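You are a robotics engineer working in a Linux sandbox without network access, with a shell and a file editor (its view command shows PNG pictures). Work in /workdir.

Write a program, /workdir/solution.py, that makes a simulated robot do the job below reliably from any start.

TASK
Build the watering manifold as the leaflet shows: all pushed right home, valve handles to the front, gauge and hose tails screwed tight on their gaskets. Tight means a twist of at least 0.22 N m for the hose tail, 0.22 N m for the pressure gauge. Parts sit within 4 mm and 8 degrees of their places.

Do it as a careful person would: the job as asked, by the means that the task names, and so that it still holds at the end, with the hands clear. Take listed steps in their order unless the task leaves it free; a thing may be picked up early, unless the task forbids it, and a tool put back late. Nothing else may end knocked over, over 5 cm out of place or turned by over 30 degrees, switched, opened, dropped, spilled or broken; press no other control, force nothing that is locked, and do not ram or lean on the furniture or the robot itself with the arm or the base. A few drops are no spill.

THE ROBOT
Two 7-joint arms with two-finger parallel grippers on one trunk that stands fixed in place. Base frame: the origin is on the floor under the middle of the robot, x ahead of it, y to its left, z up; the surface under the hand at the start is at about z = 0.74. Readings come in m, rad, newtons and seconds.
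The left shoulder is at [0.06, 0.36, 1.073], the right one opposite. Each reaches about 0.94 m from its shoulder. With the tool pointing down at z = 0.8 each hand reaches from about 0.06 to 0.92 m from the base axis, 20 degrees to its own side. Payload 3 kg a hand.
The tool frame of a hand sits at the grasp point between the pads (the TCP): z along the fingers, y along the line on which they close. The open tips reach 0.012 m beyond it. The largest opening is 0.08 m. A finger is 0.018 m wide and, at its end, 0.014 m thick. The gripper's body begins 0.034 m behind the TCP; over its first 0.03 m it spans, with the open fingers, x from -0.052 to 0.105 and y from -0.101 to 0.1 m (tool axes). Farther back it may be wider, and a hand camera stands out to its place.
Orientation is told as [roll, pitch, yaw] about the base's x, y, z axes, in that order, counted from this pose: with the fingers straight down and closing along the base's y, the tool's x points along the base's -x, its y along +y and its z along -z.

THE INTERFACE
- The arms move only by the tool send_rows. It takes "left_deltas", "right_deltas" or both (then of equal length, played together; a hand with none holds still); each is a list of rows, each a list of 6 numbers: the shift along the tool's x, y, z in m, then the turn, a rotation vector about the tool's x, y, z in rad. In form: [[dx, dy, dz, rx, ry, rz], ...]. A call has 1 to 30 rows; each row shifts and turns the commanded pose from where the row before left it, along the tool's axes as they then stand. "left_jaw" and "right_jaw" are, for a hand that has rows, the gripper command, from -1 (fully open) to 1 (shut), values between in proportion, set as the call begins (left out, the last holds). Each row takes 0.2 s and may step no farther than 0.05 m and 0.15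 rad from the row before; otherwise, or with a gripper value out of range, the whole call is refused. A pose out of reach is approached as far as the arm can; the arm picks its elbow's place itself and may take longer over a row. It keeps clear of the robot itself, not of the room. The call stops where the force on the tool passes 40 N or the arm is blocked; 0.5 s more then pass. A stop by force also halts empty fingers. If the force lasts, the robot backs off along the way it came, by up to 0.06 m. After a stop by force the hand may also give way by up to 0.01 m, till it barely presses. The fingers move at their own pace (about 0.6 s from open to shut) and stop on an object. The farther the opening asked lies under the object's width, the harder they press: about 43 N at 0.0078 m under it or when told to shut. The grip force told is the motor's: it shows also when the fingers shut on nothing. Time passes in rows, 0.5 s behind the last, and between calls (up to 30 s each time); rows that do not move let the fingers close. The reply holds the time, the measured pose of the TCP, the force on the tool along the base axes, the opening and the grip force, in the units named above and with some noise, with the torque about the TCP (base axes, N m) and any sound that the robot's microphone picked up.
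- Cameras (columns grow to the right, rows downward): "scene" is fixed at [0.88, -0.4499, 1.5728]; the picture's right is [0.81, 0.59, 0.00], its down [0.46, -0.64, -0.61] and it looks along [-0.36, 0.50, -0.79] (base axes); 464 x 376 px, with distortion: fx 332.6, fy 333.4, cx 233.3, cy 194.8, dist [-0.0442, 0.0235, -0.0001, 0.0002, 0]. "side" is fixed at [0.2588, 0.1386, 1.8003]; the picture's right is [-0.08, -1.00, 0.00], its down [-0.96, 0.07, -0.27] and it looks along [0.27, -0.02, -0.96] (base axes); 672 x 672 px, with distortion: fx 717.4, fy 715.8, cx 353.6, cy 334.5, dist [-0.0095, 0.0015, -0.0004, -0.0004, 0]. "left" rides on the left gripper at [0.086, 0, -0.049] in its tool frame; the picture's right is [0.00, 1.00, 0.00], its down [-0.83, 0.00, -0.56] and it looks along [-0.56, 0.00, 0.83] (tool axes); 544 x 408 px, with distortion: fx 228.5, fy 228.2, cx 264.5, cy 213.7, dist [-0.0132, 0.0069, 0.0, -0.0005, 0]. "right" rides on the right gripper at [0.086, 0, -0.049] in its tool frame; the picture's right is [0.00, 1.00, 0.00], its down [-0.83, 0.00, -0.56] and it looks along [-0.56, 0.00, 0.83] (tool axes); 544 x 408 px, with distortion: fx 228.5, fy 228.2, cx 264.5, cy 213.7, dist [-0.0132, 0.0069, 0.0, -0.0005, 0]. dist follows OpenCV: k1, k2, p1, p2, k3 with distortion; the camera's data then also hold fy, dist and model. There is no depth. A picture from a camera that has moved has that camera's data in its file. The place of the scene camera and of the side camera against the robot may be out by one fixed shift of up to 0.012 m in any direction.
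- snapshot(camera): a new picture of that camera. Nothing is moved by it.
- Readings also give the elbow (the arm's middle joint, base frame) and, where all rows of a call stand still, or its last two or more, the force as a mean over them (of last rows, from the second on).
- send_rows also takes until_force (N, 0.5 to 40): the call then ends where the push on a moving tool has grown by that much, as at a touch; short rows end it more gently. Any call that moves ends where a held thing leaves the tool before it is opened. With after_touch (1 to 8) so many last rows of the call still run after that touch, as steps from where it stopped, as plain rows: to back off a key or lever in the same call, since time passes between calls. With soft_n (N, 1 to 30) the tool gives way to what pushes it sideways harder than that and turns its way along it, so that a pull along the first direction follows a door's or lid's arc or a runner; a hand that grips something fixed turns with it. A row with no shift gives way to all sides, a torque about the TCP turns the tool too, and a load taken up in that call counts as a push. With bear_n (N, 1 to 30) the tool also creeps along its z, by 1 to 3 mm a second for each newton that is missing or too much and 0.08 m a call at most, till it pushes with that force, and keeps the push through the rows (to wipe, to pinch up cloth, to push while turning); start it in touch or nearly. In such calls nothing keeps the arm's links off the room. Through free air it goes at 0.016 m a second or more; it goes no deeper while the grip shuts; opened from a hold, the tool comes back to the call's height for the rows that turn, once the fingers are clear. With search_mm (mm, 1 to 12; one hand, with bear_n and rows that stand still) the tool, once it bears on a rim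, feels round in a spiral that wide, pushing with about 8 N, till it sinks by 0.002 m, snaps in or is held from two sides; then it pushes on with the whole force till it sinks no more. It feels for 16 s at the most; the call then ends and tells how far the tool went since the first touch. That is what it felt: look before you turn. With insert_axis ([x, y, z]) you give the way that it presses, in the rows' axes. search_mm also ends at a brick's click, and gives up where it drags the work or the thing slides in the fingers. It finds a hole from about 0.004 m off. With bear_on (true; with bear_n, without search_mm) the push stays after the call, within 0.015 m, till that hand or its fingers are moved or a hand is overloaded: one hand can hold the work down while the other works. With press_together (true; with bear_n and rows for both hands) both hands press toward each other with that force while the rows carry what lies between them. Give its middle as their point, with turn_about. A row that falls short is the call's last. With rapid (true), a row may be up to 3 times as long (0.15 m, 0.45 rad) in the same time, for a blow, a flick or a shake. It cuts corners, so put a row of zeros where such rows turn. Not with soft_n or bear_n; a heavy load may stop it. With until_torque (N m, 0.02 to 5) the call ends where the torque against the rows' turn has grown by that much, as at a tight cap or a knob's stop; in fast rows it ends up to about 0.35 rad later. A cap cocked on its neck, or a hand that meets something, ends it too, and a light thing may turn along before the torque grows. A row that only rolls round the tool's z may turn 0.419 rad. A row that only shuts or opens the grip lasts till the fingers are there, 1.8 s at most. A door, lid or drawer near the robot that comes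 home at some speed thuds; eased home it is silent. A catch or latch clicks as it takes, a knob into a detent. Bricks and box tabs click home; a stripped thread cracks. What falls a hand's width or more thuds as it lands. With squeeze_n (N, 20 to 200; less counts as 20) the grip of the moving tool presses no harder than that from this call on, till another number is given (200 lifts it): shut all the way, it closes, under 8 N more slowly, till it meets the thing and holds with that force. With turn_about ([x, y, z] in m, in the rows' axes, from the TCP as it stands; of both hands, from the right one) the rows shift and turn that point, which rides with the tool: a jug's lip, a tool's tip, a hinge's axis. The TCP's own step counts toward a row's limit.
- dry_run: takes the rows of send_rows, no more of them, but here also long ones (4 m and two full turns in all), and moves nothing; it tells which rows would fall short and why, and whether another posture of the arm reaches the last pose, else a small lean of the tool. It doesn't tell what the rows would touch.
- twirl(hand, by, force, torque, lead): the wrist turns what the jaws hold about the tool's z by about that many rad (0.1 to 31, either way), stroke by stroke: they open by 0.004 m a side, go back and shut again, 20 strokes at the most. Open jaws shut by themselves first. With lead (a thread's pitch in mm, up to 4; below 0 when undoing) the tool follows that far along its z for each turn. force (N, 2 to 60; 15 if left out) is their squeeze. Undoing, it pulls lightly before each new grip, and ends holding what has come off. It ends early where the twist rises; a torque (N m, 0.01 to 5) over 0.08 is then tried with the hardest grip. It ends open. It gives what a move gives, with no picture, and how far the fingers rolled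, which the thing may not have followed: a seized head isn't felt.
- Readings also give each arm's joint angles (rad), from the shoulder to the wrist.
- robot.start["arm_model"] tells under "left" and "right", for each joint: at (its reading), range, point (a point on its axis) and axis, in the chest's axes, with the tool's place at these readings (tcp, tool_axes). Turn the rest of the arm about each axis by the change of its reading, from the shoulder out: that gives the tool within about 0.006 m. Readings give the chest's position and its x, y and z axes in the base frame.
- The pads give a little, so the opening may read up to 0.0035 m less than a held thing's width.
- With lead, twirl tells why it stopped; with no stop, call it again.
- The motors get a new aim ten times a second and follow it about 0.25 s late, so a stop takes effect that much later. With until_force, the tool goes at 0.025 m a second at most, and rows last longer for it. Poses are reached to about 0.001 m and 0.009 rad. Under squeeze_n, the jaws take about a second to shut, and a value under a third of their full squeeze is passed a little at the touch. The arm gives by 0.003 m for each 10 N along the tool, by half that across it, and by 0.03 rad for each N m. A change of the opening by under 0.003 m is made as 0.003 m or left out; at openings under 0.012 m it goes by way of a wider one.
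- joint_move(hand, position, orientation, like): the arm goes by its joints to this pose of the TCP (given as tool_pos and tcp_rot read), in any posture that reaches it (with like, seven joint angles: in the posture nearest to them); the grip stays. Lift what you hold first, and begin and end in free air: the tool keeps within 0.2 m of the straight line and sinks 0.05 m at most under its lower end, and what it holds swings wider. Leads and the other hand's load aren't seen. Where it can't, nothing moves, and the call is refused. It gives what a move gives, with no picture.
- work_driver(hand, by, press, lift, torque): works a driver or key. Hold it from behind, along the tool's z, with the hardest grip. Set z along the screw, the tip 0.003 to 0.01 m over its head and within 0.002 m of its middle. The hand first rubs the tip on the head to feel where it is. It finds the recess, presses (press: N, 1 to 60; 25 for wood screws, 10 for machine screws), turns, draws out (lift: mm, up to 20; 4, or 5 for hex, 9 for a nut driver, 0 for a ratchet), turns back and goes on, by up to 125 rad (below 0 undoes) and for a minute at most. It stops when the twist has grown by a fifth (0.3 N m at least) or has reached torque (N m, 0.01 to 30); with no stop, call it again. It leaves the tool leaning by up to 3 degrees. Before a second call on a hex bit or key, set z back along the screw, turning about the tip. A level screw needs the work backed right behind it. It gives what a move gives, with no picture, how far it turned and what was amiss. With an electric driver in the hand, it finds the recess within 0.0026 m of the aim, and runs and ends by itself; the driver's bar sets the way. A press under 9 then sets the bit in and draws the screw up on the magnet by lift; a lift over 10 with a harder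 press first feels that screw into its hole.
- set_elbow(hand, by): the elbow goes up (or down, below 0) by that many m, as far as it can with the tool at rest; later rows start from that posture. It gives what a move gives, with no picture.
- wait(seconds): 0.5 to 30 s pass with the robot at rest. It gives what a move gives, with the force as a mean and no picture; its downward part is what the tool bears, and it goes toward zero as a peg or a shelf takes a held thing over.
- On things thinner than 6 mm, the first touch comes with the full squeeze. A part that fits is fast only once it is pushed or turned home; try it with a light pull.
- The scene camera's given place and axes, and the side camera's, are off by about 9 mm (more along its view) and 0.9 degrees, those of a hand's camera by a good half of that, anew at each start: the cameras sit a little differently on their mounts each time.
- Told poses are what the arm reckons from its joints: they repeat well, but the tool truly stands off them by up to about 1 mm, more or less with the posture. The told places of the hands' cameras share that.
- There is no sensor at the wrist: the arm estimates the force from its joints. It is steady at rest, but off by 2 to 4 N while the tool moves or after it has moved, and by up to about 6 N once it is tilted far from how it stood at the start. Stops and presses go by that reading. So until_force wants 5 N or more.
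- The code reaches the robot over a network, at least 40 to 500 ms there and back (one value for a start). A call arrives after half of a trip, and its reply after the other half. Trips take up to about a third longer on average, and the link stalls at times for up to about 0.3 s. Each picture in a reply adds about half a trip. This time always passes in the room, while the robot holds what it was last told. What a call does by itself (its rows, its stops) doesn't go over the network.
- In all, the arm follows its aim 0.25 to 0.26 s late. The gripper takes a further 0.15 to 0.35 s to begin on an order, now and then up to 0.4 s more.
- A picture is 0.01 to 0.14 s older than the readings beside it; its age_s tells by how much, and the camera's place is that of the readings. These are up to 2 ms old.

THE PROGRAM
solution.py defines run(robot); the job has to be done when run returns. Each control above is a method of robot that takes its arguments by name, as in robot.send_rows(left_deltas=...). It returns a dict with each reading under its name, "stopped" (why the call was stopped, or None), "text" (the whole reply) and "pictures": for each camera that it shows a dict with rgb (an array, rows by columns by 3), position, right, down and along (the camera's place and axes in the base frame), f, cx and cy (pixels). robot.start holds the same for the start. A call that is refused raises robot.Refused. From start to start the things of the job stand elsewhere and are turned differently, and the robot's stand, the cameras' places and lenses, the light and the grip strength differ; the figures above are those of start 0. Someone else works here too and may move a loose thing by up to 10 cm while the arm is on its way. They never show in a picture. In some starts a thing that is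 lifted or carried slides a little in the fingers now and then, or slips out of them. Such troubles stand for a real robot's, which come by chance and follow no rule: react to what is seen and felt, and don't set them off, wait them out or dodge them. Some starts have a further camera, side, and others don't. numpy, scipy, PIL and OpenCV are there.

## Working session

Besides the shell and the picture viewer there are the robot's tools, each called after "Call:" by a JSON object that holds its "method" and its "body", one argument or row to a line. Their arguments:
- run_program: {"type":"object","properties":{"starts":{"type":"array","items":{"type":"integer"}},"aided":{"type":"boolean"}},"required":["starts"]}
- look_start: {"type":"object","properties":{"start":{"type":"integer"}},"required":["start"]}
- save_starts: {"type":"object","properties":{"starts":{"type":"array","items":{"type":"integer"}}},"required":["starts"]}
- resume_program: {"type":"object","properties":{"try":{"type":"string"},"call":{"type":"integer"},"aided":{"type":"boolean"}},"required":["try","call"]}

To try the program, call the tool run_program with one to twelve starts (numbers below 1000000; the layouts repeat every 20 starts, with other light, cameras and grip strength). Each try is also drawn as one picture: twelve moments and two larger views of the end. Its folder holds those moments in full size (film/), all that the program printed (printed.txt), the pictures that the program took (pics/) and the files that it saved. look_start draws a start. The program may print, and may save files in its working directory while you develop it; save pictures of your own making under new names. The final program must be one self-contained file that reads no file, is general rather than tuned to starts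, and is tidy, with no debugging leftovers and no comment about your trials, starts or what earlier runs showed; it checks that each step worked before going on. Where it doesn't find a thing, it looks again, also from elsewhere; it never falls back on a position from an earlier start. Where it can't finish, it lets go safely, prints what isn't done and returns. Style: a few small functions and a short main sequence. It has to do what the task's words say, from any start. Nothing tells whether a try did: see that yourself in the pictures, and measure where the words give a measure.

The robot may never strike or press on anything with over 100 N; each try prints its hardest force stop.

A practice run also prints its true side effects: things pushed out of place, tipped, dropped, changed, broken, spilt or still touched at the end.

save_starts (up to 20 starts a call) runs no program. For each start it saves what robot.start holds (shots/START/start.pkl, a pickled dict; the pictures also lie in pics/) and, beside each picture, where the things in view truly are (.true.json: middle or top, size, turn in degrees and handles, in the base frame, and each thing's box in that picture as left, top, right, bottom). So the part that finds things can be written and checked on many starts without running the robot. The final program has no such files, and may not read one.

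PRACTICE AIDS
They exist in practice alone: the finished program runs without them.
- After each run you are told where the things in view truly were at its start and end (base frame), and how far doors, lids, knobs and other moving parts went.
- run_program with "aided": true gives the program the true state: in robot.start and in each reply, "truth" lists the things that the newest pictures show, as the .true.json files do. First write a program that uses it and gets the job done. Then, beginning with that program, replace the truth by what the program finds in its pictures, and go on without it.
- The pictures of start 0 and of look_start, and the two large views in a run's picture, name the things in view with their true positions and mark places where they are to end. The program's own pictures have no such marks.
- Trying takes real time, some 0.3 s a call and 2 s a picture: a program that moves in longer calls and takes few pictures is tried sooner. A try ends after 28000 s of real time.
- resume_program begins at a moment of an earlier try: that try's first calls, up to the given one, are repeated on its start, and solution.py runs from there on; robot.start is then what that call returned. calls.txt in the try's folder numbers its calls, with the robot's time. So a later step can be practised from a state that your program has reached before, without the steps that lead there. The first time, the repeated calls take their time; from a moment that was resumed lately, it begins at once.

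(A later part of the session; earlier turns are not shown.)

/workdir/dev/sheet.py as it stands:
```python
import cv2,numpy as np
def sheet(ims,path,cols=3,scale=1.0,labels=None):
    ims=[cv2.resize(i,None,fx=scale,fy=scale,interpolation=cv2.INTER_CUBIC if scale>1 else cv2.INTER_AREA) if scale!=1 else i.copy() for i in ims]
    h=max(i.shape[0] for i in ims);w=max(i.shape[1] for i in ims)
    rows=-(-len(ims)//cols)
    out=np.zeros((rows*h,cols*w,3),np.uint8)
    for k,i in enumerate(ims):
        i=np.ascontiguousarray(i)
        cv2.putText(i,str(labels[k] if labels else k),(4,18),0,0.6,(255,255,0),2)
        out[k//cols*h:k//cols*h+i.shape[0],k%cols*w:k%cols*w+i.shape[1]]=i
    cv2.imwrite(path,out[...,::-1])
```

```bash
cd /workdir; cat src/f_bench.py src/g_plan.py
```

```text
# ---------------------------------------------------------------- the table and what stands on it

# The parts in the leaflet's order, each with its place on the manifold.
LEAFLET = [('stop end', frame(y=-0.194, z=0.036, yaw=deg(-90), pitch=deg(90))),
           *[('riser', frame(y=y, z=0.055)) for y in SOCKETS],
           *[(name, frame(y=y, z=0.101, yaw=np.pi))
             for name, y in zip(('red valve', 'blue valve', 'yellow valve', 'adaptor'), SOCKETS)],
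           *[('gasket', frame(y=y, z=z)) for y, z in zip(SOCKETS, (0.165, 0.165, 0.165, 0.139))],
           *[('hose tail', frame(y=y, z=0.1665)) for y in SOCKETS[:3]],
           ('gauge', frame(y=SOCKETS[3], z=0.1405))]


class Bench:
    """The two arms and what is known about the table: its fixtures, the parts, and clutter that is in the way."""

    def __init__(self, robot):
        readings = dict(robot.start)
        self.arms = [Arm(robot, name, readings) for name in ('left', 'right')]
        self.fixtures, self.parts, self.surveys, self.calibrated = [], [], 0, False
        self.clutter = self.spots = np.zeros((0, 3))

    def other(self, arm):
        return self.arms[arm is self.arms[0]]

    def loose(self, name=None):
        return [part for part in self.parts if not part.fitted and name in (None, part.name)]

    def points(self, without=()):
        """Points on everything that a hand could touch."""
        return np.vstack([self.clutter] + [thing.skin for thing in self.fixtures + self.parts if thing not in without])

    def find_fixtures(self, evidence, known=()):
        """Finds the manifold, unless it is known, and the strip of pegs, roughly."""
        found = list(known)
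        for name, yaws in (('manifold', range(-20, 21, 2)), ('peg strip', range(-90, 90, 4)))[len(found):]:
            _, thing = next(evidence.candidates(name, [frame(z=TABLE, yaw=deg(yaw)) for yaw in yaws], found), (0, None))
            if thing is None:
                raise Trouble(f'the {name} is not in sight')
            found.append(thing)
        self.fixtures = found

    def find_parts(self, evidence, views):
        """Finds the parts that are not fitted yet: gaskets on their pegs, then bright parts, then dull ones."""
        self.parts = [part for part in self.parts if part.mounted]
        rings = [Thing('gasket', self.fixtures[1].pose @ peg) for peg in PEGS]
        self.parts += [ring for ring in rings if darkness(ring, views) > 0.4]
        wanted = [name for name, _ in LEAFLET]
        for part in self.parts:
            if part.name in wanted:
                wanted.remove(part.name)
        for dull in (False, True):
            rated = [(score + refine(thing, views), thing)
                     for name in sorted(set(wanted)) if dull == (name in ('adaptor', 'stop end', 'gasket'))
                     for score, thing in itertools.islice(
                         evidence.candidates(name, resting_poses(name), self.fixtures + self.parts), wanted.count(name) + 2)]
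            for rating, thing in sorted(rated, key=lambda pair: -pair[0]):
                if rating > 1 and thing.name in wanted and not any(overlap(thing, part) for part in self.parts):
                    wanted.remove(thing.name)
                    self.parts.append(thing)

    def map_table(self, evidence):
        """Notes the spots of bare table. Whatever else hides the table is clutter, as tall as a leaning leaflet."""
        ground, empty = evidence.ground, evidence.empty()
        _, patches = cv2.connectedComponents(empty[0].astype(np.uint8))
        bare = patches == np.bincount(patches[empty[0]]).argmax()
        self.spots, self.clutter = ground[distance_transform_edt(bare) * evidence.CELL > 0.05][::7], np.zeros((0, 3))
        known = cKDTree(self.points()[:, :2]).query(ground[..., :2], distance_upper_bound=0.03)[0] < 1
        hidden = np.maximum.accumulate(bare, axis=0) & ~bare & ~known
        hidden = cv2.morphologyEx(hidden.astype(np.uint8), cv2.MORPH_OPEN, np.ones((5, 5)))
        slope = 0.05 + 1.8 * cv2.dilate(np.cumsum(hidden, axis=0) * evidence.CELL, np.ones((1, 21)))
        heights = hidden * np.where(empty.any(0), empty.argmax(0) * evidence.CELL + 0.01, np.minimum(slope, 0.28))
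        shell = [(heights > z) & (cv2.erode(heights, np.ones((7, 7))) < z + 0.012) for z in np.arange(24) * 0.012]
        self.clutter = np.vstack([ground[::3, ::3][layer[::3, ::3]] + UP * k * 0.012 for k, layer in enumerate(shell)])


def darkness(ring, views):
    """How much darker a gasket's place is than the wood beside it, in the median view."""
    angles = np.arange(24) * np.pi / 12
    circle = np.c_[np.cos(angles), np.sin(angles), 0 * angles]
    shares = []
    for view in views:
        if view.shows(ring.pose @ (circle * 0.02)).all():
            own, peg = [np.median(view.sample(view.rgb, view.project(ring.pose @ (circle * radius + UP * 0.001))))
                        for radius in (0.015, 0.006)]
            shares.append(1 - own / max(peg, 1))
    return np.median(shares) if shares else 0
# ---------------------------------------------------------------- planning

@dataclass
class Kind:
    """How a part is handled."""
    height: float  # where it is gripped, over its foot
    width: float  # its width there
    depth: float  # how far it goes onto its stem
    slide: float  # how far it may slide in the fingers and still be held


KINDS = {'end': Kind(0.022, 0.032, 0.022, 0), 'riser': Kind(0.058, 0.026, 0.0275, 0.02),
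         'valve': Kind(0.05, 0.04, 0.024, 0.02), 'spigot': Kind(0.078, 0.026, 0, 0),
         'adaptor': Kind(0.028, 0.036, 0.024, 0.02), 'gasket': Kind(0.003, 0.034, 0.014, 0),
         'tail': Kind(0.018, 0.034, 0.0105, 0.01), 'gauge': Kind(0.046, 0.05, 0.0105, 0.01)}
PITCHES = deg([0, -15, 15, -27, 27, 42, 55])
SPINS = [frame(yaw=yaw) for yaw in deg(np.arange(0, 360, 15))]
PLAY = 0.016  # by this much the jaws are wider than a part when they come and go
TOUCH = 0.0022  # a smaller gap counts as touching
SHIFT_COST = 5


def kind(thing):
    """A valve that lies on its side has its handle in the way, so it is taken by its spigot."""
    return KINDS['spigot' if 'valve' in thing.name and thing.pose.tilt > 1 else thing.name.split()[-1]]


@dataclass
class Plan:
    """An arm takes a thing by a grip (the tool in the thing's frame) and brings it to a goal."""
    cost: float
    arm: Arm
    thing: Thing
    grip: Pose
    goal: Pose
    seeming: np.ndarray = None  # how far off the thing seemed in the hand's camera just after it was gripped

    def seat(self, out=0.0):
        """The pose of the tool when the thing is that far from its goal."""
        return (self.goal @ self.grip).moved(way_out(self.goal) * out)

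    def gap(self):
        """How far the held thing still is from its goal."""
        return (self.arm.pose.pos - self.seat().pos) @ way_out(self.goal)

    def poses(self):
        return way_in(self.thing.pose @ self.grip, UP) + way_in(self.seat(), way_out(self.goal))


def way_out(goal):
    return goal.axis if goal.pos[2] > TABLE + 0.033 else UP


def way_in(pose, way):
    """The poses on the way to a pose, the last first: from above, and then against that way."""
    return [pose.moved(way * out + UP * up) for out, up in ((0, 0), (0.02, 0), (0.045, 0), (0.045, 0.04), (0.045, 0.08))]


def lowest(pose, boxes):
    return (pose @ corners(boxes))[:, 2].min() - TABLE


def clearance(poses, boxes, *clouds):
    """For each pose of the tool and each cloud of points: how far the tool's boxes stay from it, up to 2 cm."""
    points, owners = np.vstack(clouds), np.repeat(np.arange(len(clouds)), [len(cloud) for cloud in clouds])
    low, high = boxes[:, 0].min(0) - 0.02, boxes[:, 1].max(0) + 0.02
    gaps = np.full((len(poses), len(clouds)), 0.02)
    for pose, row in zip(poses, gaps):
        local = pose.inverse() @ points
        near = np.flatnonzero((local[:, 0] > low[0]) & (local[:, 0] < high[0]))
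        near = near[((local[near] > low) & (local[near] < high)).all(1)]
        beyond = np.maximum(boxes[:, None, 0] - local[near], local[near] - boxes[:, None, 1])
        np.minimum.at(row, owners[near], beyond.max(-1).min(0))
    return gaps


def crowding(gaps):
    """The cost of such gaps: the first is that to what is fixed, the others are to parts that could be shifted."""
    if gaps[0] < TOUCH:
        return np.inf
    return SHIFT_COST * np.sum(gaps < TOUCH) + 3 * max(1 - gaps[gaps >= TOUCH].min() / 0.012, 0) ** 2


def costs(arm, poses, way, boxes, clouds):
    """How awkward each pose is for the arm, when it comes in against that way; infinite where it can't."""
    keys = np.round([np.r_[pose.pos * 10, pose.rot.ravel()] for pose in poses], 2) + 0.0
    _, first, back = np.unique(keys, axis=0, return_index=True, return_inverse=True)
    poses, cost = [poses[k] for k in first], np.full(len(first), np.inf)
    angles, slack = arm.linkage.solve(poses)
    slack = np.minimum(slack, arm.linkage.solve([pose.moved(way * 0.04 + UP * 0.06) for pose in poses])[1])
    elbow_room = cKDTree(np.vstack(clouds)).query(arm.linkage.forward(angles)[2][:, 5])[0]
    clouds = [cloud[np.linalg.norm(cloud - poses[0].pos, axis=1) < 0.36] for cloud in clouds]
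    for k in np.flatnonzero((slack > 0.04) & (elbow_room > 0.075)):
        if lowest(poses[k], boxes) > 0.001:
            lean = np.pi - poses[k].tilt
            cost[k] = (crowding(clearance(way_in(poses[k], way), boxes, *clouds).min(0)) + lean * (0.6 + 0.4 * lean)
                       + 0.1 * abs(angles[k, 6]) + 2 * max(1 - slack[k] / 0.4, 0) ** 2)
    return cost[back.ravel()]


def grips(thing, pitches):
    """The ways to take a thing: poses of the tool in the thing's frame."""
    point, axis = thing.pose @ (UP * kind(thing).height), thing.pose.axis
    if abs(axis[2]) < 0.9:
        yaws = np.arctan2(axis[1], axis[0]) + deg([0, 180])
    elif 'valve' in thing.name:
        yaws = thing.pose.yaw + deg([-30, -15, 0, 15, 30, 150, 165, 180, 195, 210])
    else:
        yaws = thing.pose.yaw + deg(np.arange(0, 360, 30 if thing.name == 'gasket' else 15))
    levels = [0.002 - lowest(hand([0, 0, 0], 0, pitch), hand_boxes(OPEN)) for pitch in pitches]
    return [thing.pose.inverse() @ hand(point, yaw, pitch).raised(level)
            for yaw in yaws for pitch, level in zip(pitches, levels)]


def best_plan(bench, arms, things, goals, pitches=PITCHES, limit=np.inf):
    """The least awkward way to bring one of the things to one of the goals, or None if it costs more than limit."""
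    best = None
    for choice in (pitches[:1], pitches[1:]):
        for arm, thing in itertools.product(arms, things) if len(choice) else ():
            options, boxes = grips(thing, choice), hand_boxes(kind(thing).width + PLAY)
            others = [part for part in bench.loose() if part is not thing]
            skins = [part.skin for part in others]
            taking = costs(arm, [thing.pose @ grip for grip in options], UP, boxes, [bench.points(others), *skins])
            usable = np.flatnonzero(taking < limit)
            if len(usable):
                placing = costs(arm, [goal @ options[k] for k in usable for goal in goals], way_out(goals[0]), boxes,
                                [bench.points(bench.loose()), *skins])
                total = taking[usable, None] + placing.reshape(len(usable), -1)
                k, goal = np.unravel_index(total.argmin(), total.shape)
                if total.min() < limit:
                    best, limit = Plan(total.min(), arm, thing, options[usable[k]], goals[goal]), total.min()
        if limit < 1.3:
            break
    return best


def blockers(bench, poses, opening, but=None):
    """The loose parts that the hand would touch at those poses."""
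    return [part for part in bench.loose()
            if part is not but and clearance(poses, hand_boxes(opening), part.skin).min() < TOUCH]


def free_spots(bench, thing, busy):
    """A few spots with room around them, off the busy poses of a hand, by preference in reach of both arms."""
    spots = bench.spots[:, :2]
    room = cKDTree(np.vstack([bench.points()] + [pose @ corners(hand_boxes(OPEN)) for pose in busy])[:, :2]).query(spots)[0]
    reach = np.array([np.linalg.norm(spots - arm.linkage.points[0, :2], axis=1) for arm in bench.arms])
    merit = np.minimum(room, 0.1) - 0.4 * np.maximum(reach.max(0) - 0.74, 0) - 0.4 * np.maximum(0.36 - reach.min(0), 0)
    merit = np.where(room > 0.05, merit - 0.02 * np.linalg.norm(spots - thing.middle[:2], axis=1), -np.inf)
    for _ in range(4):
        best = spots[merit.argmax()]
        if np.isfinite(merit.max()):
            yield np.r_[best, 0]
        merit[np.linalg.norm(spots - best, axis=1) < 0.1] = -np.inf


def plan_aside(bench, thing, busy=()):
    """A plan for putting a thing on a free spot, as nearly upright as the hand can turn it; None if there is none."""
    centred = thing.pose.moved(-thing.middle)
    hinge = unit(np.cross(centred.axis + X * 1e-6, UP))
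    swings = [centred.tilt] + [swing for swing in deg([87, 76, 0]) if swing < centred.tilt - 0.01]
    for swing, spot in itertools.product(swings, list(free_spots(bench, thing, busy))):
        turned = grounded(thing.shape, Pose(spot * 0, turn(hinge * swing)) @ centred)
        plan = best_plan(bench, bench.arms, [thing], [(spin @ turned).moved(spot + UP * 0.001) for spin in SPINS],
                         limit=SHIFT_COST)
        if plan:
            return plan
    return None


def holding_width(stem):
    return 0.036 if 'valve' in stem.name else 0.046


def hold_path(bench, arm, stem, nut):
    """The way on which an arm, camera down, comes to hold a valve by its handle or the adaptor by its foot.

    It stays under the other hand, which twirls the nut. Returns the cost and the poses; these are None if there is no way.
    """
    front, boxes = bench.fixtures[0].pose.yaw, hand_boxes(holding_width(stem))
    if 'valve' in stem.name:
        point, yaws = frame(*stem.pose.pos, front) @ (-0.0355, 0, 0.0175), (0, 10, -10)
    else:
        point, yaws = stem.pose @ (0, 0, 0.006), (15, 25, 35, 45, 60, 75, 90)
    tool = nut.pose @ hand(UP * kind(nut).height)
    twirling = [tool @ (np.hypot(*np.abs(box[:, :2]).max(0)) * part * spin.rot[0] + UP * box[1, 2])
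                for box in hand_boxes(kind(nut).width + 0.008) for part in (0.6, 0.8, 1) for spin in SPINS]
    clouds = [np.vstack([bench.points(bench.loose()), nut.skin, twirling])] + [part.skin for part in bench.loose()]
    options = []
    for yaw, pitch in itertools.product(yaws, (-62, -66, -70, -74, -77)):
        hold = hand(point, front + deg(yaw), deg(pitch))
        path = [hold.moved(-hold.axis * (0.008 + out)) for out in (0.11, 0.07, 0.035, 0.015, 0)]
        options.append((crowding(clearance(path, boxes, *clouds).min(0)) + abs(yaw) / 200, path))
    for cost, path in sorted(options, key=lambda option: option[0]):
        path = [hand(path[0].pos + [-0.02, 0.15 * arm.side, 0.08], front, deg(-30))] + path
        if np.isfinite(cost) and arm.reaches(path):
            return cost, path
    return np.inf, None
```

```bash
cd /workdir; cat src/h_look.py src/j_main.py
```

```text
# ---------------------------------------------------------------- getting about and looking

# Where the left hand looks from (x, y, yaw, pitch); the right one mirrors it.
OUTLOOKS = ((0.4, 0.42, 0, 0.35), (0.62, 0.4, 0, 0.55), (0.7, 0.26, -1.3, 0.55), (0.62, 0.1, 0, 0.55), (0.4, 0.14, 0, 0.35))
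CAMERA_AT, CAMERA_ALONG = np.array([0.086, 0, -0.049]), np.array([-0.56, 0, 0.83])
NEAR, FAR = (4, 3, 2, 1.5), (16, 12, 8, 5, 3, 2, 1.5)  # how far, in pixels, edges are sought in each round of a fit


def cross(bench, arm, goal, opening=None):
    """Takes the hand up, across and down to goal, no higher than it takes to stay clear of everything."""
    path, posture = arm.route(goal)
    reach = 0.06 if arm.load else 0.012
    boxes = np.vstack([hand_boxes(OPEN), [[(-reach, -0.06, -0.034), (reach, 0.06, reach)]]])
    points = bench.points(without=[arm.load.thing] if arm.load else [])
    for level in np.arange(0.84, 1.1, 0.02):
        raised = [pose.raised(level) for pose in path]
        if min(lowest(pose, boxes) for pose in raised) > 0.085 and clearance(raised, boxes, points).min() > 0.015:
            break
    if level > arm.aim.pos[2]:
        arm.move(raised[0])
    arm.swing(raised, posture, opening)
    if level > goal.pos[2]:
        arm.move(goal)


def park(bench, arm):
    goal = hand([0.33, 0.56 * arm.side, 1.08])
    if np.linalg.norm(arm.aim.pos - goal.pos) > 0.02:
        cross(bench, arm, goal)


def travel(bench, arm, goal, opening=None):
    park(bench, bench.other(arm))
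    cross(bench, arm, goal, opening)


def look_from(bench, arm, choices):
    """For each list of poses, a view from the first one that is in easy reach and clear."""
    views = []
    for poses in choices:
        good = (arm.linkage.solve(poses)[1] > 0.15) & (clearance(poses, hand_boxes(OPEN), bench.points())[:, 0] > 0.015)
        if good.any():
            travel(bench, arm, poses[good.argmax()], OPEN)
            views.append(arm.look())
    return views


def aimed(point, yaw, pitch, distance):
    """The pose of the tool in which its camera looks at a point."""
    tool = hand([0, 0, 0], yaw, pitch)
    return tool.moved(point - tool @ (CAMERA_AT + distance * CAMERA_ALONG))


def learn_camera(bench, arm):
    """Looks at the manifold and the strip from several sides to learn how the camera sits. Returns the views."""
    middle, views = bench.fixtures[1].pose.pos + [0.04, 0, 0.02], []
    for further in (0, 0.03, 0.06):
        views += look_from(bench, arm, [
            [aimed(middle + Y * aside * arm.side, yaw * less * arm.side, pitch, 0.21 + further)
             for aside in (0, 0.05, 0.1, 0.15) for less in (1, 0.8)]
            for yaw, pitch in ((1, 0), (0, 0), (0, 0.6), (-1.3, 0.15), (-2.6, 0.3))])
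        if calibrate(arm, views, bench.fixtures) > 0.55:
            return views
        arm.camera.mount = np.zeros(6)
        bench.find_fixtures(Evidence(views))
    raise Trouble(f'the {arm.name} camera does not show the manifold as it should be')


def survey(bench):
    """Looks over the whole table, each time from somewhat other places, and takes stock."""
    views, shift = [], (0, 0.4, -0.4)[bench.surveys % 3]
    bench.surveys += 1
    for arm in bench.arms:
        own = look_from(bench, arm, [[hand([x, y * arm.side, 1.04], (yaw + more) * arm.side, pitch) for more in (shift, 0)]
                                     for x, y, yaw, pitch in OUTLOOKS])
        arm.camera.learn_green(own)
        views += own
    evidence = Evidence(views)
    if bench.calibrated:
        bench.find_fixtures(evidence, known=bench.fixtures[:1])
        refine(bench.fixtures[1], views, FAR)
    else:
        bench.find_fixtures(evidence)
        bench.map_table(evidence)
        for arm in reversed(bench.arms):
            views += learn_camera(bench, arm)
        evidence, bench.calibrated = Evidence(views), True
    bench.find_parts(evidence, views)
    bench.map_table(evidence)


def check_unmoved(bench, view):
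    """Makes sure that the view shows no bare table where a loose part is thought to be."""
    for part in bench.loose():
        points = part.pose @ part.shape.inside
        points = points[view.shows(points) & (np.linalg.norm(points - view.pose.pos, axis=1) < 0.3)]
        if len(points) > 40 and view.sample(view.paints(), view.project(points))[:, HUES['table']].mean() > 0.5:
            raise Trouble(f'the {part.name} is not where it was')


def locate(thing, view):
    """Lays a loose part on its edges in the view, seeking further off if they are not where they were expected."""
    expected = thing.pose
    for reaches in (NEAR, FAR):
        if refine(thing, [view], reaches) > 0.35:
            return
        thing.pose = expected
    raise Trouble(f'the {thing.name} is not seen where it should be')


def sighting(name, home, views):
    """Such a part as the views show it on its stem, however far on and however turned; None if it is not there."""
    yaws = deg(np.arange(0, 360, 20)) if 'valve' in name else [0]
    seated = Thing(name, home)
    guesses = [Thing(name, home @ frame(z=out, yaw=yaw)) for out in np.arange(0, kind(seated).depth + 0.002, 0.004) for yaw in yaws]
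    guesses = sorted(guesses, key=lambda guess: -likeness(guess, views))[:4] + [seated]
    spread = np.r_[0.001 + 0.002 * np.abs(home.axis), 0.03, 0.03, 0.15]
    ratings = [(refine(guess, views, NEAR, spread), likeness(guess, views)) for guess in guesses]
    best = np.argmax(np.sum(ratings, axis=1))
    return guesses[best] if min(ratings[best]) > 0.3 else None


def look_at_stem(bench, name, home, stem):
    """Looks from two sides whether such a part has stayed on its stem. Returns it, or None."""
    arm = bench.arms[int(home.pos[1] < 0)]
    bench.parts.append(Thing(name, home))
    views = look_from(bench, arm, [[aimed(home.pos + UP * 0.02, yaw * less, 0.15, distance)
                                    for distance in (0.2, 0.23, 0.27) for less in (1, 0.6)] for yaw in (-0.7, 0.7)])
    return sighting(name, home, views)


def misplacement(stem, home, view):
    """How far sideways from home the view shows the mouth of the stem."""
    seen, mouth = replace(stem), home @ (UP * 0.01)
    lean = 0.03 * stem.fitted
    if refine(seen, [view], NEAR, (0.0015, 0.0015, 0.0005, lean, lean, 5 * lean)) < 0.35:
        return np.zeros(3)
    shift = seen.pose @ (stem.pose.inverse() @ mouth) - mouth
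    return shift - home.axis * (shift @ home.axis)


def slid(grip, values):
    """The grip after the thing has shifted along the tool's axes and tipped between the pads."""
    return grip @ frame(*values[:3], pitch=values[3]).inverse()


def in_hand(view, plan, values, spread):
    """Fits the held thing to a view. Returns how it has slid, and the share of its contours that was met."""
    return fit_edges([view], [plan.thing.shape], lambda values: [view.tool @ slid(plan.grip, values).inverse()],
                     values, np.array(spread))


def check_grip(view, plan):
    """Corrects the grip if the view shows that the thing has slid since it was taken."""
    down = -UP @ (plan.thing.pose @ plan.grip).rot
    _, kept = in_hand(view, plan, plan.seeming, (0.0003, 0.0003, 0.0003, 0.005))
    fits = [in_hand(view, plan, plan.seeming + np.r_[down * slide, pitch], (0.0003, 0.0003, 0.001, 0.03))
            for slide in np.arange(0, kind(plan.thing).slide, 0.003) for pitch in np.arange(-3, 4) * 0.08]
    values, met = max(fits, key=lambda fit: fit[1], default=(None, 0))
    if met > kept + 0.15:
        plan.grip = slid(plan.grip, values - plan.seeming)
# ---------------------------------------------------------------- the job

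def free_hands(bench):
    """Puts what is still held back where it was taken, and lifts both hands."""
    for arm in bench.arms:
        plan = arm.load
        with suppress(Trouble):
            if plan and arm.read('width') > 0.02 and not plan.thing.mounted:
                if apart(arm.pose, plan.seat()) < 0.05:
                    arm.move(plan.seat(0.05), 0.005)
                put_down(bench, replace(plan, goal=plan.thing.pose))
        with suppress(Trouble):
            let_go(arm)
            arm.move(arm.aim.raised(1.0))


def persist(bench, what, *steps):
    """Does the last of the steps. If it fails, frees the hands and does them all, a few times over."""
    for attempt in range(6):
        try:
            for step in steps if attempt else steps[-1:]:
                step()
            return
        except Trouble as trouble:
            print(f'{what}: {trouble}')
            free_hands(bench)
    raise Trouble(what)


def fit(bench, name, place):
    """Fits one part. After a mishap it first finds out whether the part has stayed on its stem, and where all else is."""
    home = bench.fixtures[0].pose @ place
    stems = [part for part in bench.parts if part.fitted and part.name != 'gasket'
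             and np.linalg.norm((part.pose.pos - home.pos)[:2]) < 0.02]
    stem = max(stems, key=lambda part: part.pose.pos[2], default=bench.fixtures[0])
    work = {'gasket': lay_gasket, 'hose tail': screw_on, 'gauge': screw_on}.get(name, push_on)

    def take_stock():
        stayed = (feel_for_gasket if name == 'gasket' else look_at_stem)(bench, name, home, stem)
        bench.parts = [part for part in bench.parts if part.fitted or not part.mounted] + ([stayed] if stayed else [])
        survey(bench)

    persist(bench, f'fitting the {name}', take_stock, lambda: work(bench, name, home, stem))


def run(robot):
    bench = Bench(robot)
    try:
        persist(bench, 'finding the parts', lambda: survey(bench))
        for name, place in LEAFLET:
            fit(bench, name, place)
    except Trouble as trouble:
        print(f'not done: {trouble}, and what comes after it')
    for arm in bench.arms:
        with suppress(Trouble):
            park(bench, arm)
```

```bash
cd /workdir; cat src/i_work.py; cat dev/hook.py dev/lib.py dev/resume.sh dev/build.sh
```

```text
# ---------------------------------------------------------------- handling the parts

def take(bench, plan):
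    """Goes to a part, looks at it from close by, grips it and lifts it, unless it is on its stem already."""
    arm, thing, width = plan.arm, plan.thing, kind(plan.thing).width
    travel(bench, arm, (thing.pose @ plan.grip).moved(UP * 0.06), width + PLAY)
    view = arm.look()
    check_unmoved(bench, view)
    locate(thing, view)
    arm.move((thing.pose @ plan.grip).moved(UP * 0.045))
    arm.move(thing.pose @ plan.grip, 0.005, until_force=10)
    if thing.name == 'gasket':
        pinch(arm, thing.pose @ plan.grip)
    elif not -0.005 < arm.jaws(0) - width < 0.004:
        raise Trouble(f'the fingers did not close on the {thing.name}')
    plan.grip = thing.pose.inverse() @ arm.pose
    arm.load = plan
    plan.seeming, _ = in_hand(arm.look(), plan, np.zeros(4), (0.002, 0.002, 0.002, 0.02))
    if not thing.mounted:
        arm.follow([arm.aim.moved(UP * lift) for lift in (0.001, 0.002, 0.004, 0.006, 0.009, 0.014, 0.02)])


def pinch(arm, pose):
    """Holds a rubber ring so lightly that it stays round. The jaws close unevenly, so that takes some tries."""
    arm.settle(pose)
    if pose.pos[2] < TABLE + 0.018:
        arm.try_move(pose.moved(-UP * 0.006), 0.002, until_force=6)
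        pose = pose.moved(UP * (arm.pose.pos[2] - pose.pos[2] + 0.0004))
    width = 0.0345
    for attempt in range(45):
        arm.move(pose @ frame(yaw=deg(2) * (attempt % 4)), opening=0.04)
        arm.jaws(width)
        forces, ease = [arm.read('grip_force')], attempt / 45
        while len(forces) < 3 and 0.6 - 0.3 * ease < np.mean(forces) < 2.5 + ease:
            arm.call('wait', seconds=0.5)
            forces.append(arm.read('grip_force'))
        if 0.6 - 0.3 * ease < np.mean(forces) < 2.5 + ease:
            return
        width += 0.0002 if np.mean(forces) > 2 else -0.00012
    raise Trouble('the gasket could not be held lightly')


def let_go(arm):
    """Opens the fingers and lifts them off the part."""
    arm.jaws(min(arm.read('width') + PLAY, OPEN))
    arm.load = None
    arm.move(arm.aim.moved(UP * 0.05), 0.01)


def put_down(bench, plan):
    """Sets the held part on the table."""
    travel(bench, plan.arm, plan.seat(0.03))
    plan.arm.try_move(plan.seat(), 0.005, until_force=8)
    let_go(plan.arm)
    plan.thing.pose = frame(*plan.goal.pos[:2], TABLE, plan.goal.yaw) if 0.01 < plan.goal.tilt < 0.7 else plan.goal


def shift_aside(bench, things, busy=()):
    """Moves the first of those things that can be moved to a free spot, or else one of their neighbours."""
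    def distance(part):
        return min(np.linalg.norm(part.middle - thing.middle) for thing in things)

    neighbours = [part for part in sorted(bench.loose(), key=distance) if part not in things and distance(part) < 0.12]
    for thing in things + neighbours:
        plan = None if thing.mounted or thing.name == 'gasket' else plan_aside(bench, thing, busy)
        if plan:
            take(bench, plan)
            return put_down(bench, plan)
    raise Trouble(f'the {things[0].name} cannot be shifted')


def arrange(bench, name, home, arms, pitches=PITCHES):
    """A plan for bringing such a part home. What prevents that is moved first: a neighbour, or the part itself."""
    mounted = [thing for thing in bench.loose(name) if thing.mounted]
    goals = [home] if mounted or 'valve' in name else [home @ spin for spin in SPINS]
    for _ in range(7):
        things = mounted or bench.loose(name)
        if not things:
            raise Trouble(f'no {name} is in sight')
        plan = best_plan(bench, arms, [thing for thing in things if thing.pose.tilt < home.tilt + 0.3], goals, pitches)
        in_the_way = blockers(bench, plan.poses(), kind(plan.thing).width + PLAY, but=plan.thing) if plan else []
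        if plan and not in_the_way:
            return plan
        shift_aside(bench, in_the_way + things, plan.poses() if plan else ())
    raise Trouble(f'there is no way to bring the {name} to its place')


def present(bench, plan, stem):
    """Holds the part just before the stem that takes it."""
    arm, depth = plan.arm, kind(plan.thing).depth
    travel(bench, arm, plan.seat(depth + 0.025))
    view = arm.look()
    check_grip(view, plan)
    plan.goal = plan.goal.moved(misplacement(stem, plan.goal, view))
    arm.settle(plan.seat(depth + 0.003))


def feel_in(plan, slack, force):
    """Slides the part on; if it is stopped more than slack from its seat, it feels round for the opening."""
    arm = plan.arm
    arm.try_move(plan.seat(0.002), 0.004, until_force=7)
    if plan.gap() > slack:
        arm.follow([arm.aim] * 2, bear_n=force, search_mm=5, insert_axis=(-plan.goal.axis @ arm.aim.rot).tolist())


def confirm(bench, plan):
    """Looks whether the part sits in its place, and if so counts it as fitted."""
    seen = sighting(plan.thing.name, plan.goal, [plan.arm.look()])
    if not seen or not in_place(seen, plan.goal):
        raise Trouble(f'the {plan.thing.name} is not seen in its place')
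    plan.thing.pose, plan.thing.fitted = plan.goal, True


def in_place(thing, home):
    turned = abs(wrap(thing.pose.yaw - home.yaw)) if 'valve' in thing.name else 0
    return np.linalg.norm(thing.pose.pos - home.pos) < 0.004 and turned < deg(5)


def push_on(bench, name, home, stem):
    """Fits a part that is pushed home."""
    plan = arrange(bench, name, home, bench.arms)
    take(bench, plan)
    for _ in range(2):
        if plan.thing.mounted:
            plan.arm.move(plan.seat(plan.gap()))
        else:
            present(bench, plan, stem)
            feel_in(plan, 0.008, 20)
        plan.arm.try_move(plan.seat(-0.02), 0.002, until_force=25)
        if plan.gap() < 0.01:
            let_go(plan.arm)
            return confirm(bench, plan)
        plan.arm.move(plan.seat(kind(plan.thing).depth + 0.01), 0.005)
    raise Trouble(f'the {name} does not go home')


def lay_gasket(bench, name, home, stem):
    """Puts a gasket over the spigot and strokes it down."""
    ring = next((ring for ring in bench.loose(name) if ring.mounted), None)
    if not ring:
        plan = arrange(bench, name, home, bench.arms, deg([0, -10, 10]))
        take(bench, plan)
        present(bench, plan, stem)
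        plan.arm.move(plan.seat(max(0.011 - plan.grip.pos[2], 0.001)), 0.001)
        let_go(plan.arm)
        if not stroke_down(bench, plan.arm, plan.goal, stem):
            raise Trouble('the gasket is not on the spigot')
        ring = plan.thing
    ring.pose, ring.fitted = home, True


def feel_for_gasket(bench, name, home, stem):
    """Feels whether a gasket has stayed on the spigot, and strokes it down. Returns it, or None."""
    arm = bench.arms[int(home.pos[1] < 0)]
    travel(bench, arm, hand(home.pos + UP * 0.06))
    return Thing(name, home) if stroke_down(bench, arm, home.moved(misplacement(stem, home, arm.look())), stem) else None


def stroke_down(bench, arm, home, stem):
    """Runs the fingertips down beside the spigot, from side after side, till they get as low as a flat gasket lets them.

    Tells whether there is a gasket: without one they get lower still.
    """
    top = home.pos + UP * 0.014
    poses = [hand(top, (arm.aim @ DOWN).yaw + yaw) for yaw in deg([45, -45, 90, -90, 0])]
    usable = np.isfinite(costs(arm, poses, UP, hand_boxes(0.045), [bench.points([stem])]))
    for pose in itertools.islice(itertools.cycle(itertools.compress(poses, usable)), 6):
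        arm.move(pose.moved(UP * 0.025), opening=0.029)
        arm.settle(pose.moved(UP * 0.018))
        arm.try_move(pose.moved(-UP * 0.006), 0.002, until_force=6)
        gap = arm.pose.pos[2] - top[2]
        let_go(arm)
        if gap < 0.002:
            return gap > -0.0022
    raise Trouble('the gasket does not lie flat')


def choose_twirlers(bench, stem, nut):
    """The arms that may twirl the nut because the other one can hold the stem; parts in its way are moved."""
    for _ in range(4):
        for arm in bench.arms:
            park(bench, arm)
        ways = [hold_path(bench, arm, stem, nut) for arm in bench.arms]
        twirlers = [bench.other(arm) for arm, (cost, _) in zip(bench.arms, ways) if cost < SHIFT_COST]
        _, path = min(ways, key=lambda way: way[0])
        if twirlers:
            return twirlers
        if path:
            shift_aside(bench, blockers(bench, path, holding_width(stem)), path)
    raise Trouble(f'no hand can hold the {stem.name}')


@contextmanager
def holding(bench, arm, stem, nut):
    """Holds the stem for the time being, and then goes back the way it came."""
    cost, path = hold_path(bench, arm, stem, nut)
    if cost >= SHIFT_COST:
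        raise Trouble(f'the {arm.name} hand cannot get at the {stem.name}')
    passed = []
    try:
        for pose, pace in zip(path, (0.04, 0.03, 0.02, 0.02, 0.01, 0.01)):
            arm.move(pose, pace, opening=holding_width(stem))
            passed.append(pose)
        if arm.jaws(0) < 0.006:
            raise Trouble(f'the fingers did not close on the {stem.name}')
        yield
    finally:
        arm.jaws(holding_width(stem))
        for pose in reversed(passed):
            arm.try_move(pose, 0.02)


def screw_on(bench, name, home, stem):
    """Fits a part with a nut: one hand twirls it tight while the other keeps the stem from turning along."""
    plan = arrange(bench, name, home, choose_twirlers(bench, stem, Thing(name, home)), PITCHES[:1])
    arm, stopped = plan.arm, ''
    take(bench, plan)
    if not plan.thing.mounted:
        present(bench, plan, stem)
        feel_in(plan, 0.0095, 8)
    with holding(bench, bench.other(arm), stem, Thing(name, plan.goal)):
        arm.load = None
        for _ in range(6):
            stopped = stopped or arm.call('twirl', hand=arm.name, by=9.5, force=20, torque=0.3, lead=1.8)
    tight = 'rose to the torque' in stopped and plan.gap() < 0.005
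    let_go(arm)
    if not tight:
        raise Trouble(f'the {name} did not get tight')
    confirm(bench, plan)
import pickle,sys,time,traceback
np.set_printoptions(precision=1,suppress=True,linewidth=220)
LOG=[]; G={'truth':None,'bench':None,'verbose':True}
OUT=open('full.txt','w')
def print(*a,_p=print):
    _p(*a,file=OUT,flush=True); t=' '.join(map(str,a))
    if t.startswith(('fitting','finding','not done','CRASH','SAY')) or 'END real' in t: _p(t[:200])
def P(*a): print('%4.0f'%(G['bench'].arms[0].readings['t'] if G['bench'] else 0),'#%d'%G.get('calls',0),*a)
def caller(n=2): return sys._getframe(n).f_code.co_name
def rv(r): return np.degrees(Rotation.from_matrix(r).as_rotvec())
TN={'riser':'white riser','red valve':'red outlet valve','blue valve':'blue outlet valve','yellow valve':'yellow outlet valve','adaptor':'threaded adaptor','stop end':'grey stop end','hose tail':'hose tail','gasket':'black gasket','gauge':'pressure gauge'}
def true(name,near):
    T=[t for t in G['truth'] or [] if t['name']==TN.get(name)]
    if not T: return ''
    t=min(T,key=lambda t:np.linalg.norm(np.array(t['centre'])-near)); return 'true %s y%d t%d'%(t['centre'],t['yaw'],t['tilt'])
def short(t): return 'UNTIL' if 'changed by as much as was asked' in t else t.replace('; the commanded pose is now the measured one','')[:150]
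class Spy:
    def __init__(s,r): s.r=r; s.start=r.start; s.Refused=r.Refused
    def __getattr__(s,n):
        def f(**k):
            r=getattr(s.r,n)(**k); G['calls']=G.get('calls',0)+1
            if n=='snapshot': G['truth']=r.get('truth')
            elif n not in ('dry_run','wait') and (r.get('stopped') or n!='send_rows' or 'search_mm' in k or r.get('sound') or 'microphone' in r['text'] or 'heard' in r['text']):
                h=k.get('hand') or ('left' if 'left_deltas' in k else 'right')
                P('   ',n,h,np.array(r[h+'_tool_pos'])*1000,'F',r[h+'_wrist_force'],'w',r[h+'_width'],short(r.get('stopped') or ''),{a:b for a,b in r.items() if not a.startswith(('left_','right_','chest','text','truth','pictures','stopped','stops so','left joints','right joints')) and a!='t'} or '')
            return r
        return f
_look=Arm.look
def look(s):
    v=_look(s); ok,png=cv2.imencode('.png',v.picture['rgb'])
    v.index=len(LOG); LOG.append(dict(tag=caller(),cam=s.name,pic={k:x for k,x in v.picture.items() if k!='rgb'},png=png,pose=(v.tool.pos,v.tool.rot),opening=v.opening,mount=s.camera.mount,green=s.camera.green,truth=G['truth'],fits=[])); return v
Arm.look=look
_fit=fit_edges
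def fit_edges(*a,**k):
    r=_fit(*a,**k); G['met']=r[1]; G.setdefault('fits',[]).append(r); return r
_locate=locate
def locate(thing,view):
    p=thing.pose; who=caller()
    try: _locate(thing,view)
    finally:
        q=thing.pose; LOG[view.index]['fits'].append((thing.name,q.pos,q.rot))
        P('  v%d'%view.index,who,thing.name,'met %.2f'%G['met'],q.pos*1000,'d',(q.pos-p.pos)*1000,rv(q.rot@p.rot.T),true(thing.name,thing.middle))
_mis=misplacement
def misplacement(stem,home,view):
    r=_mis(stem,home,view); P('  v%d'%view.index,'misplacement',stem.name,'met %.2f'%G['met'],r*1000,true(stem.name,stem.middle)); return r
_cg=check_grip
def check_grip(view,plan):
    g=plan.grip; G['fits']=[]; thing=plan.thing
    try: _cg(view,plan)
    finally:
        q=view.tool@plan.grip.inverse(); p=view.tool@g.inverse(); LOG[view.index]['fits'].append((thing.name,q.pos,q.rot))
        T=[t for t in G['truth'] or [] if t['name']==TN[thing.name]]; c=p@CENTRE[thing.name.split()[-1]]; e=''
        if T:
            t=min(T,key=lambda t:np.linalg.norm(np.array(t['centre'])-c)); e='true-nominal(tool) %s t%d'%((np.array(t['centre'])-c)@view.tool.rot*1000,t['tilt'])
        P('  v%d'%view.index,'held',thing.name,*['%s %.2f'%((v-plan.seeming)*[1000,1000,1000,57],m) for v,m in (G['fits'][0],max(G['fits'],key=lambda f:f[1]))],'USED' if plan.grip is not g else '',e,'F%.1f'%plan.arm.read('grip_force'))
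CENTRE={'end':[0,0,0.0138],'riser':[0,0,0.035],'valve':[0.0105,0,0.038],'adaptor':[0,0,0.025],'gasket':[0,0,0],'tail':[0,0,0.0213],'gauge':[0,0,0.022]}
_si=sighting
def sighting(name,home,views):
    G['fits']=[]; r=_si(name,home,views); t=r or Thing(name,home); LOG[views[0].index]['fits'].append((name,t.pose.pos,t.pose.rot))
    P('  v%d'%views[0].index,caller(),name,'SEEN' if r else 'NOT SEEN','met %.2f like %.2f'%(max(m for v,m in G['fits']),likeness(t,views)),'d',(t.pose.pos-home.pos)*1000,rv(t.pose.rot@home.rot.T),true(name,t.middle)); return r
_lg=let_go
def let_go(arm):
    if arm.load: P('    let go gap %.1f'%(arm.load.gap()*1000),caller())
    _lg(arm)
_take=take
def take(bench,plan):
    a=plan.thing.pose@plan.grip; b=plan.goal@plan.grip
    P(caller(),plan.thing.name,plan.arm.name,'cost %.1f'%plan.cost,'tilts %d %d'%(180-np.degrees(a.tilt),180-np.degrees(b.tilt)),'yaws %d %d'%(np.degrees((a@DOWN).yaw),np.degrees((b@DOWN).yaw)),plan.thing.pose.pos*1000,'->',plan.goal.pos*1000)
    _take(bench,plan); P('    held w %.4f f %.1f'%(plan.arm.read('width'),plan.arm.read('grip_force')))
_cal=calibrate
def calibrate(arm,views,things):
    m=_cal(arm,views,things); P('cal',arm.name,len(views),'met %.2f'%m,arm.camera.mount*1000,things[0].pose.pos*1000); return m
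_survey=survey
def survey(bench):
    G['bench']=bench; _survey(bench); P('survey',len(bench.parts),[p.name for p in bench.loose() if p.pose.tilt>0.3])
_fit1=fit
def fit(bench,name,place):
    pickle.dump(state(bench),open('state%02d.pkl'%sum(p.fitted for p in bench.parts),'wb')); P('STEP',sum(p.fitted for p in bench.parts),name)
    _fit1(bench,name,place)
def state(b):
    return dict(calls=G['calls'],fix=[(t.name,t.pose.pos,t.pose.rot) for t in b.fixtures],parts=[(t.name,t.pose.pos,t.pose.rot,t.fitted) for t in b.parts],clutter=b.clutter,spots=b.spots,cams=[(a.camera.mount,a.camera.green) for a in b.arms],model=b.arms[0].readings['arm_model'])
def restore(robot,path):
    d=pickle.load(open(path,'rb')); robot.start.setdefault('arm_model',d['model']); b=Bench(robot); G['bench']=b; G['calls']=d['calls']
    b.fixtures=[Thing(n,Pose(p,r)) for n,p,r in d['fix']]; b.parts=[Thing(n,Pose(p,r),f) for n,p,r,f in d['parts']]; b.clutter,b.spots=d['clutter'],d['spots']; b.surveys=1; b.calibrated=True
    for a,(m,g) in zip(b.arms,d['cams']): a.camera.mount,a.camera.green=m,g
    return b
main=run
def run(robot):
    t0=time.time()
    try: main(Spy(robot))
    except Exception as e: print('CRASH',repr(e)[:300],' < '.join('%s:%d'%(f.name,f.lineno) for f in traceback.extract_tb(e.__traceback__)[::-1]))
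    finally: pickle.dump(LOG,open('log.pkl','wb')); P('END real %.0f'%(time.time()-t0))
import glob,pickle,sys,time
sys.path.insert(0,'/workdir/dev')
from sheet import sheet
for f in sorted(glob.glob('/workdir/src/*.py')): exec(compile(open(f).read(),f,'exec'))
np.set_printoptions(precision=4,suppress=True,linewidth=220)
CAMT=Pose(np.array([0.086,0,-0.049]),np.array([[0,1,0],[-0.829,0,-0.559],[-0.559,0,0.829]]).T)
def mkview(l,cams,opening=0.08):
    v=View(l['pic'],cams[l['cam']],None,l.get('opening',l.get('read',{}).get(l['cam']+'_width',opening))); v.tool=v.told@CAMT.inverse(); v.tag=l['tag']; v.cam=l['cam']; return v
def overlay(v,items,k=4,half=70,centre=None):
    c=v.project(items[0][1]@items[0][0].inside.mean(0)) if centre is None else centre; c=np.round(c).astype(int); hx,hy=half if isinstance(half,tuple) else (half,half)
    M=np.array([[k,0,-(c[0]-hx)*k],[0,k,-(c[1]-hy)*k]],float); im=cv2.warpAffine(v.picture['rgb'],M,(2*hx*k,2*hy*k),flags=cv2.INTER_CUBIC)
    im=np.clip(im*(130/max(np.percentile(im,80),1)),0,255).astype(np.uint8)
    for sh,pose in items:
        P,_=sh.contour(pose.inverse()@v.pose.pos); P=pose@P; P=P[v.shows(P)]
        for u in (v.project(P)-c+[hx,hy])*k: cv2.circle(im,(int(round(u[0])),int(round(u[1]))),1,(255,0,255),-1)
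    return im
NAMES={'white riser':'riser','red outlet valve':'red valve','blue outlet valve':'blue valve','yellow outlet valve':'yellow valve','threaded adaptor':'adaptor','grey stop end':'stop end','hose tail':'hose tail','black gasket':'gasket','pressure gauge':'gauge'}
def load(k):
    d=pickle.load(open(glob.glob(f'/workdir/runs/02[34]_start{k}/log.pkl')[0],'rb')); cams={'left':Camera(),'right':Camera()}; V=[]
    for l in d['log']:
        v=View(l['pic'],cams[l['cam']],Pose(*l['pose']),l['opening']); v.tag=l['tag']; v.cam=l['cam']; V.append(v)
    return V,cams,d['truth']
def loadcal(k):
    V,cams,T=load(k); c=pickle.load(open(f'/workdir/dev/cal/{k}.pkl','rb'))
    for n in cams: cams[n].mount=c['mount'][n]; cams[n].green=c['green'][n]
    return V,cams,T,Thing('manifold',Pose(*c['M'])),Thing('peg strip',Pose(*c['S']))
def truth_things(T):
    out=[]
    for t in T:
        if t['name'] not in NAMES or 'gasket' in t['name'] or t['tilt']>20: continue
        n=NAMES[t['name']]; c=t['centre']; p=frame(c[0],c[1],TABLE,deg(t['yaw']-90))
        if 'valve' in n: p=p.moved(-0.0105*p.rot[:,0])
        out.append(Thing(n,p))
    return out
def first_hit(shape,eye,pts):
    d=unit(pts-eye); r=np.linalg.norm(pts-eye,axis=1); s=np.arange(-0.07,0.002,0.001)
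    P=pts[:,None]+d[:,None]*s[:,None]; D=np.array([p.distance(P) for p in shape.pieces]); hit=(D.min(0)<=0).argmax(1)
    return D[:,np.arange(len(pts)),hit].argmin(0)
def edge_stats(samples,reach=2.5):
    """samples: (view, shape, pose). Prints for each circle/side of the model how far the picture's edge lies off, in mm."""
    from collections import defaultdict
    D=defaultdict(list)
    for v,sh,pose in samples:
        P,Dr=sh.contour(pose.inverse()@v.pose.pos); ok=v.shows(pose@P); P,Dr=P[ok],Dr[ok]
        if len(P)<5: continue
        f,n,w=v.edges_near(pose@P,Dr@pose.rot.T,reach); u=v.project(pose@P); miss=((f-u)*n).sum(1)
        pc=np.argmin([np.abs(p.distance(P))+1*(np.min(np.linalg.norm(p.edges()[None,:,:3]-P[:,None],axis=-1),1)>1e-6) for p in sh.pieces],0)
        for j in set(pc):
            m=pc==j; p=sh.pieces[j]
            if isinstance(p,Slab):
                er=np.where(np.abs(Dr[m][:,:1])>0.5,np.sign(P[m][:,1:2])*Y,np.sign(P[m][:,:1])*X); ez=np.tile(UP,(m.sum(),1)); keys=[('slab','end' if abs(d[0])>0.5 else 'side%+d'%np.sign(q[0])) for d,q in zip(Dr[m],P[m])]
            else:
                L=p.place.inverse()@P[m]; er=unit(L*[1,1,0])@p.place.rot.T; ez=np.tile(p.place.axis,(m.sum(),1)); side=np.abs(Dr[m]@p.place.axis)>0.1
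                keys=[(p.colour,'side' if s else 'ring',round(np.hypot(*l[:2])*1000,1 if not s else 0),round(l[2]*1000,1) if not s else round(l[2]*1000/(6 if sh is not SHAPES['manifold'] else 40))*(6 if sh is not SHAPES['manifold'] else 40)) for l,s in zip(L,side)]
            J=[((v.project(pose@(P[m]+e*0.001))-u[m])*n[m]).sum(1) for e in(er,ez)]
            for k,a,b,c,d in zip(keys,J[0],J[1],miss[m],w[m]): D[k].append((a,b,c,d))
    for k in sorted(D,key=lambda k:(k[0],k[-1],k[1])):
        a=np.array(D[k]); w=a[:,3].copy(); x=np.zeros(2); A=a[:,:2] if k[1] == 'ring' or k[0]=='slab' else a[:,:2]*[1,0]
        for _ in range(6):
            ww=w/(1+((A@x-a[:,2])/0.7)**2); x=np.linalg.solve(A.T@(A*ww[:,None])+0.5*np.eye(2),A.T@(ww*a[:,2]))
        print('  %-40s n %5d strength %.2f hit %.2f  dr %+.2f dz %+.2f'%(' '.join(map(str,k)),len(a),w.mean(),np.mean(w*(np.abs(A@x-a[:,2])<0.8)),*x))
def loaddet(k): return [Thing(n,Pose(p,r)) for n,p,r in pickle.load(open(f'/workdir/dev/cal/det{k}.pkl','rb'))]
def loadlog(d):
    L=pickle.load(open(f'/workdir/runs/{d}/log.pkl','rb')); V=[]
    for l in L:
        c=Camera(); c.mount,c.green=l['mount'],l['green']
        if c.green is None: c.green=[m['green'] for m in L if m['cam']==l['cam'] and m['green'] is not None][0]
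        v=View(dict(l['pic'],rgb=cv2.imdecode(l['png'],1)),c,Pose(*l['pose']),l['opening']); v.tag,v.cam,v.truth,v.fits=l['tag'],l['cam'],l['truth'],[Thing(n,Pose(p,r)) for n,p,r in l['fits']]; V.append(v)
    return V
class FakeRobot:
    Refused=Exception
    def __init__(s,k): s.start=pickle.load(open(f'/workdir/shots/{k}/start.pkl','rb'))
def loadstate(d,step):
    k=int(d.split('start')[1])%20; s=pickle.load(open(f'/workdir/runs/{d}/state{step:02d}.pkl','rb')); r=FakeRobot(k); r.start['arm_model']=s['model']; b=Bench(r)
    b.fixtures=[Thing(n,Pose(p,q)) for n,p,q in s['fix']]; b.parts=[Thing(n,Pose(p,q),f) for n,p,q,f in s['parts']]; b.clutter,b.spots=s['clutter'],s['spots']
    for a,(m,g) in zip(b.arms,s['cams']): a.camera.mount,a.camera.green=m,g
    return b
#!/bin/bash
# usage: resume.sh run_dir step [last]
cd /workdir; python - "$@" <<'P'
import sys,pickle
d,k=sys.argv[1],int(sys.argv[2]); last=int(sys.argv[3]) if len(sys.argv)>3 else 17
s=pickle.load(open(f'{d}/state{k:02d}.pkl','rb')); print('resume at call',s['calls'])
open('/tmp/res.py','w').write(f'''
def main(robot):
    bench=restore(robot,'/workdir/{d}/state{k:02d}.pkl')
    for name,place in LEAFLET[{k}:{last}]: fit(bench,name,place)
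    pickle.dump(state(bench),open('state{last:02d}.pkl','wb'))
''')
P
dev/build.sh dev/hook.py /tmp/res.py
#!/bin/bash
# usage: build.sh [extra files]
cd /workdir; python - "$@" <<'P'
import glob,sys
open('solution.py','w').write('\n\n'.join(open(f).read() for f in sorted(glob.glob('src/*.py'))+sys.argv[1:]))
P
```

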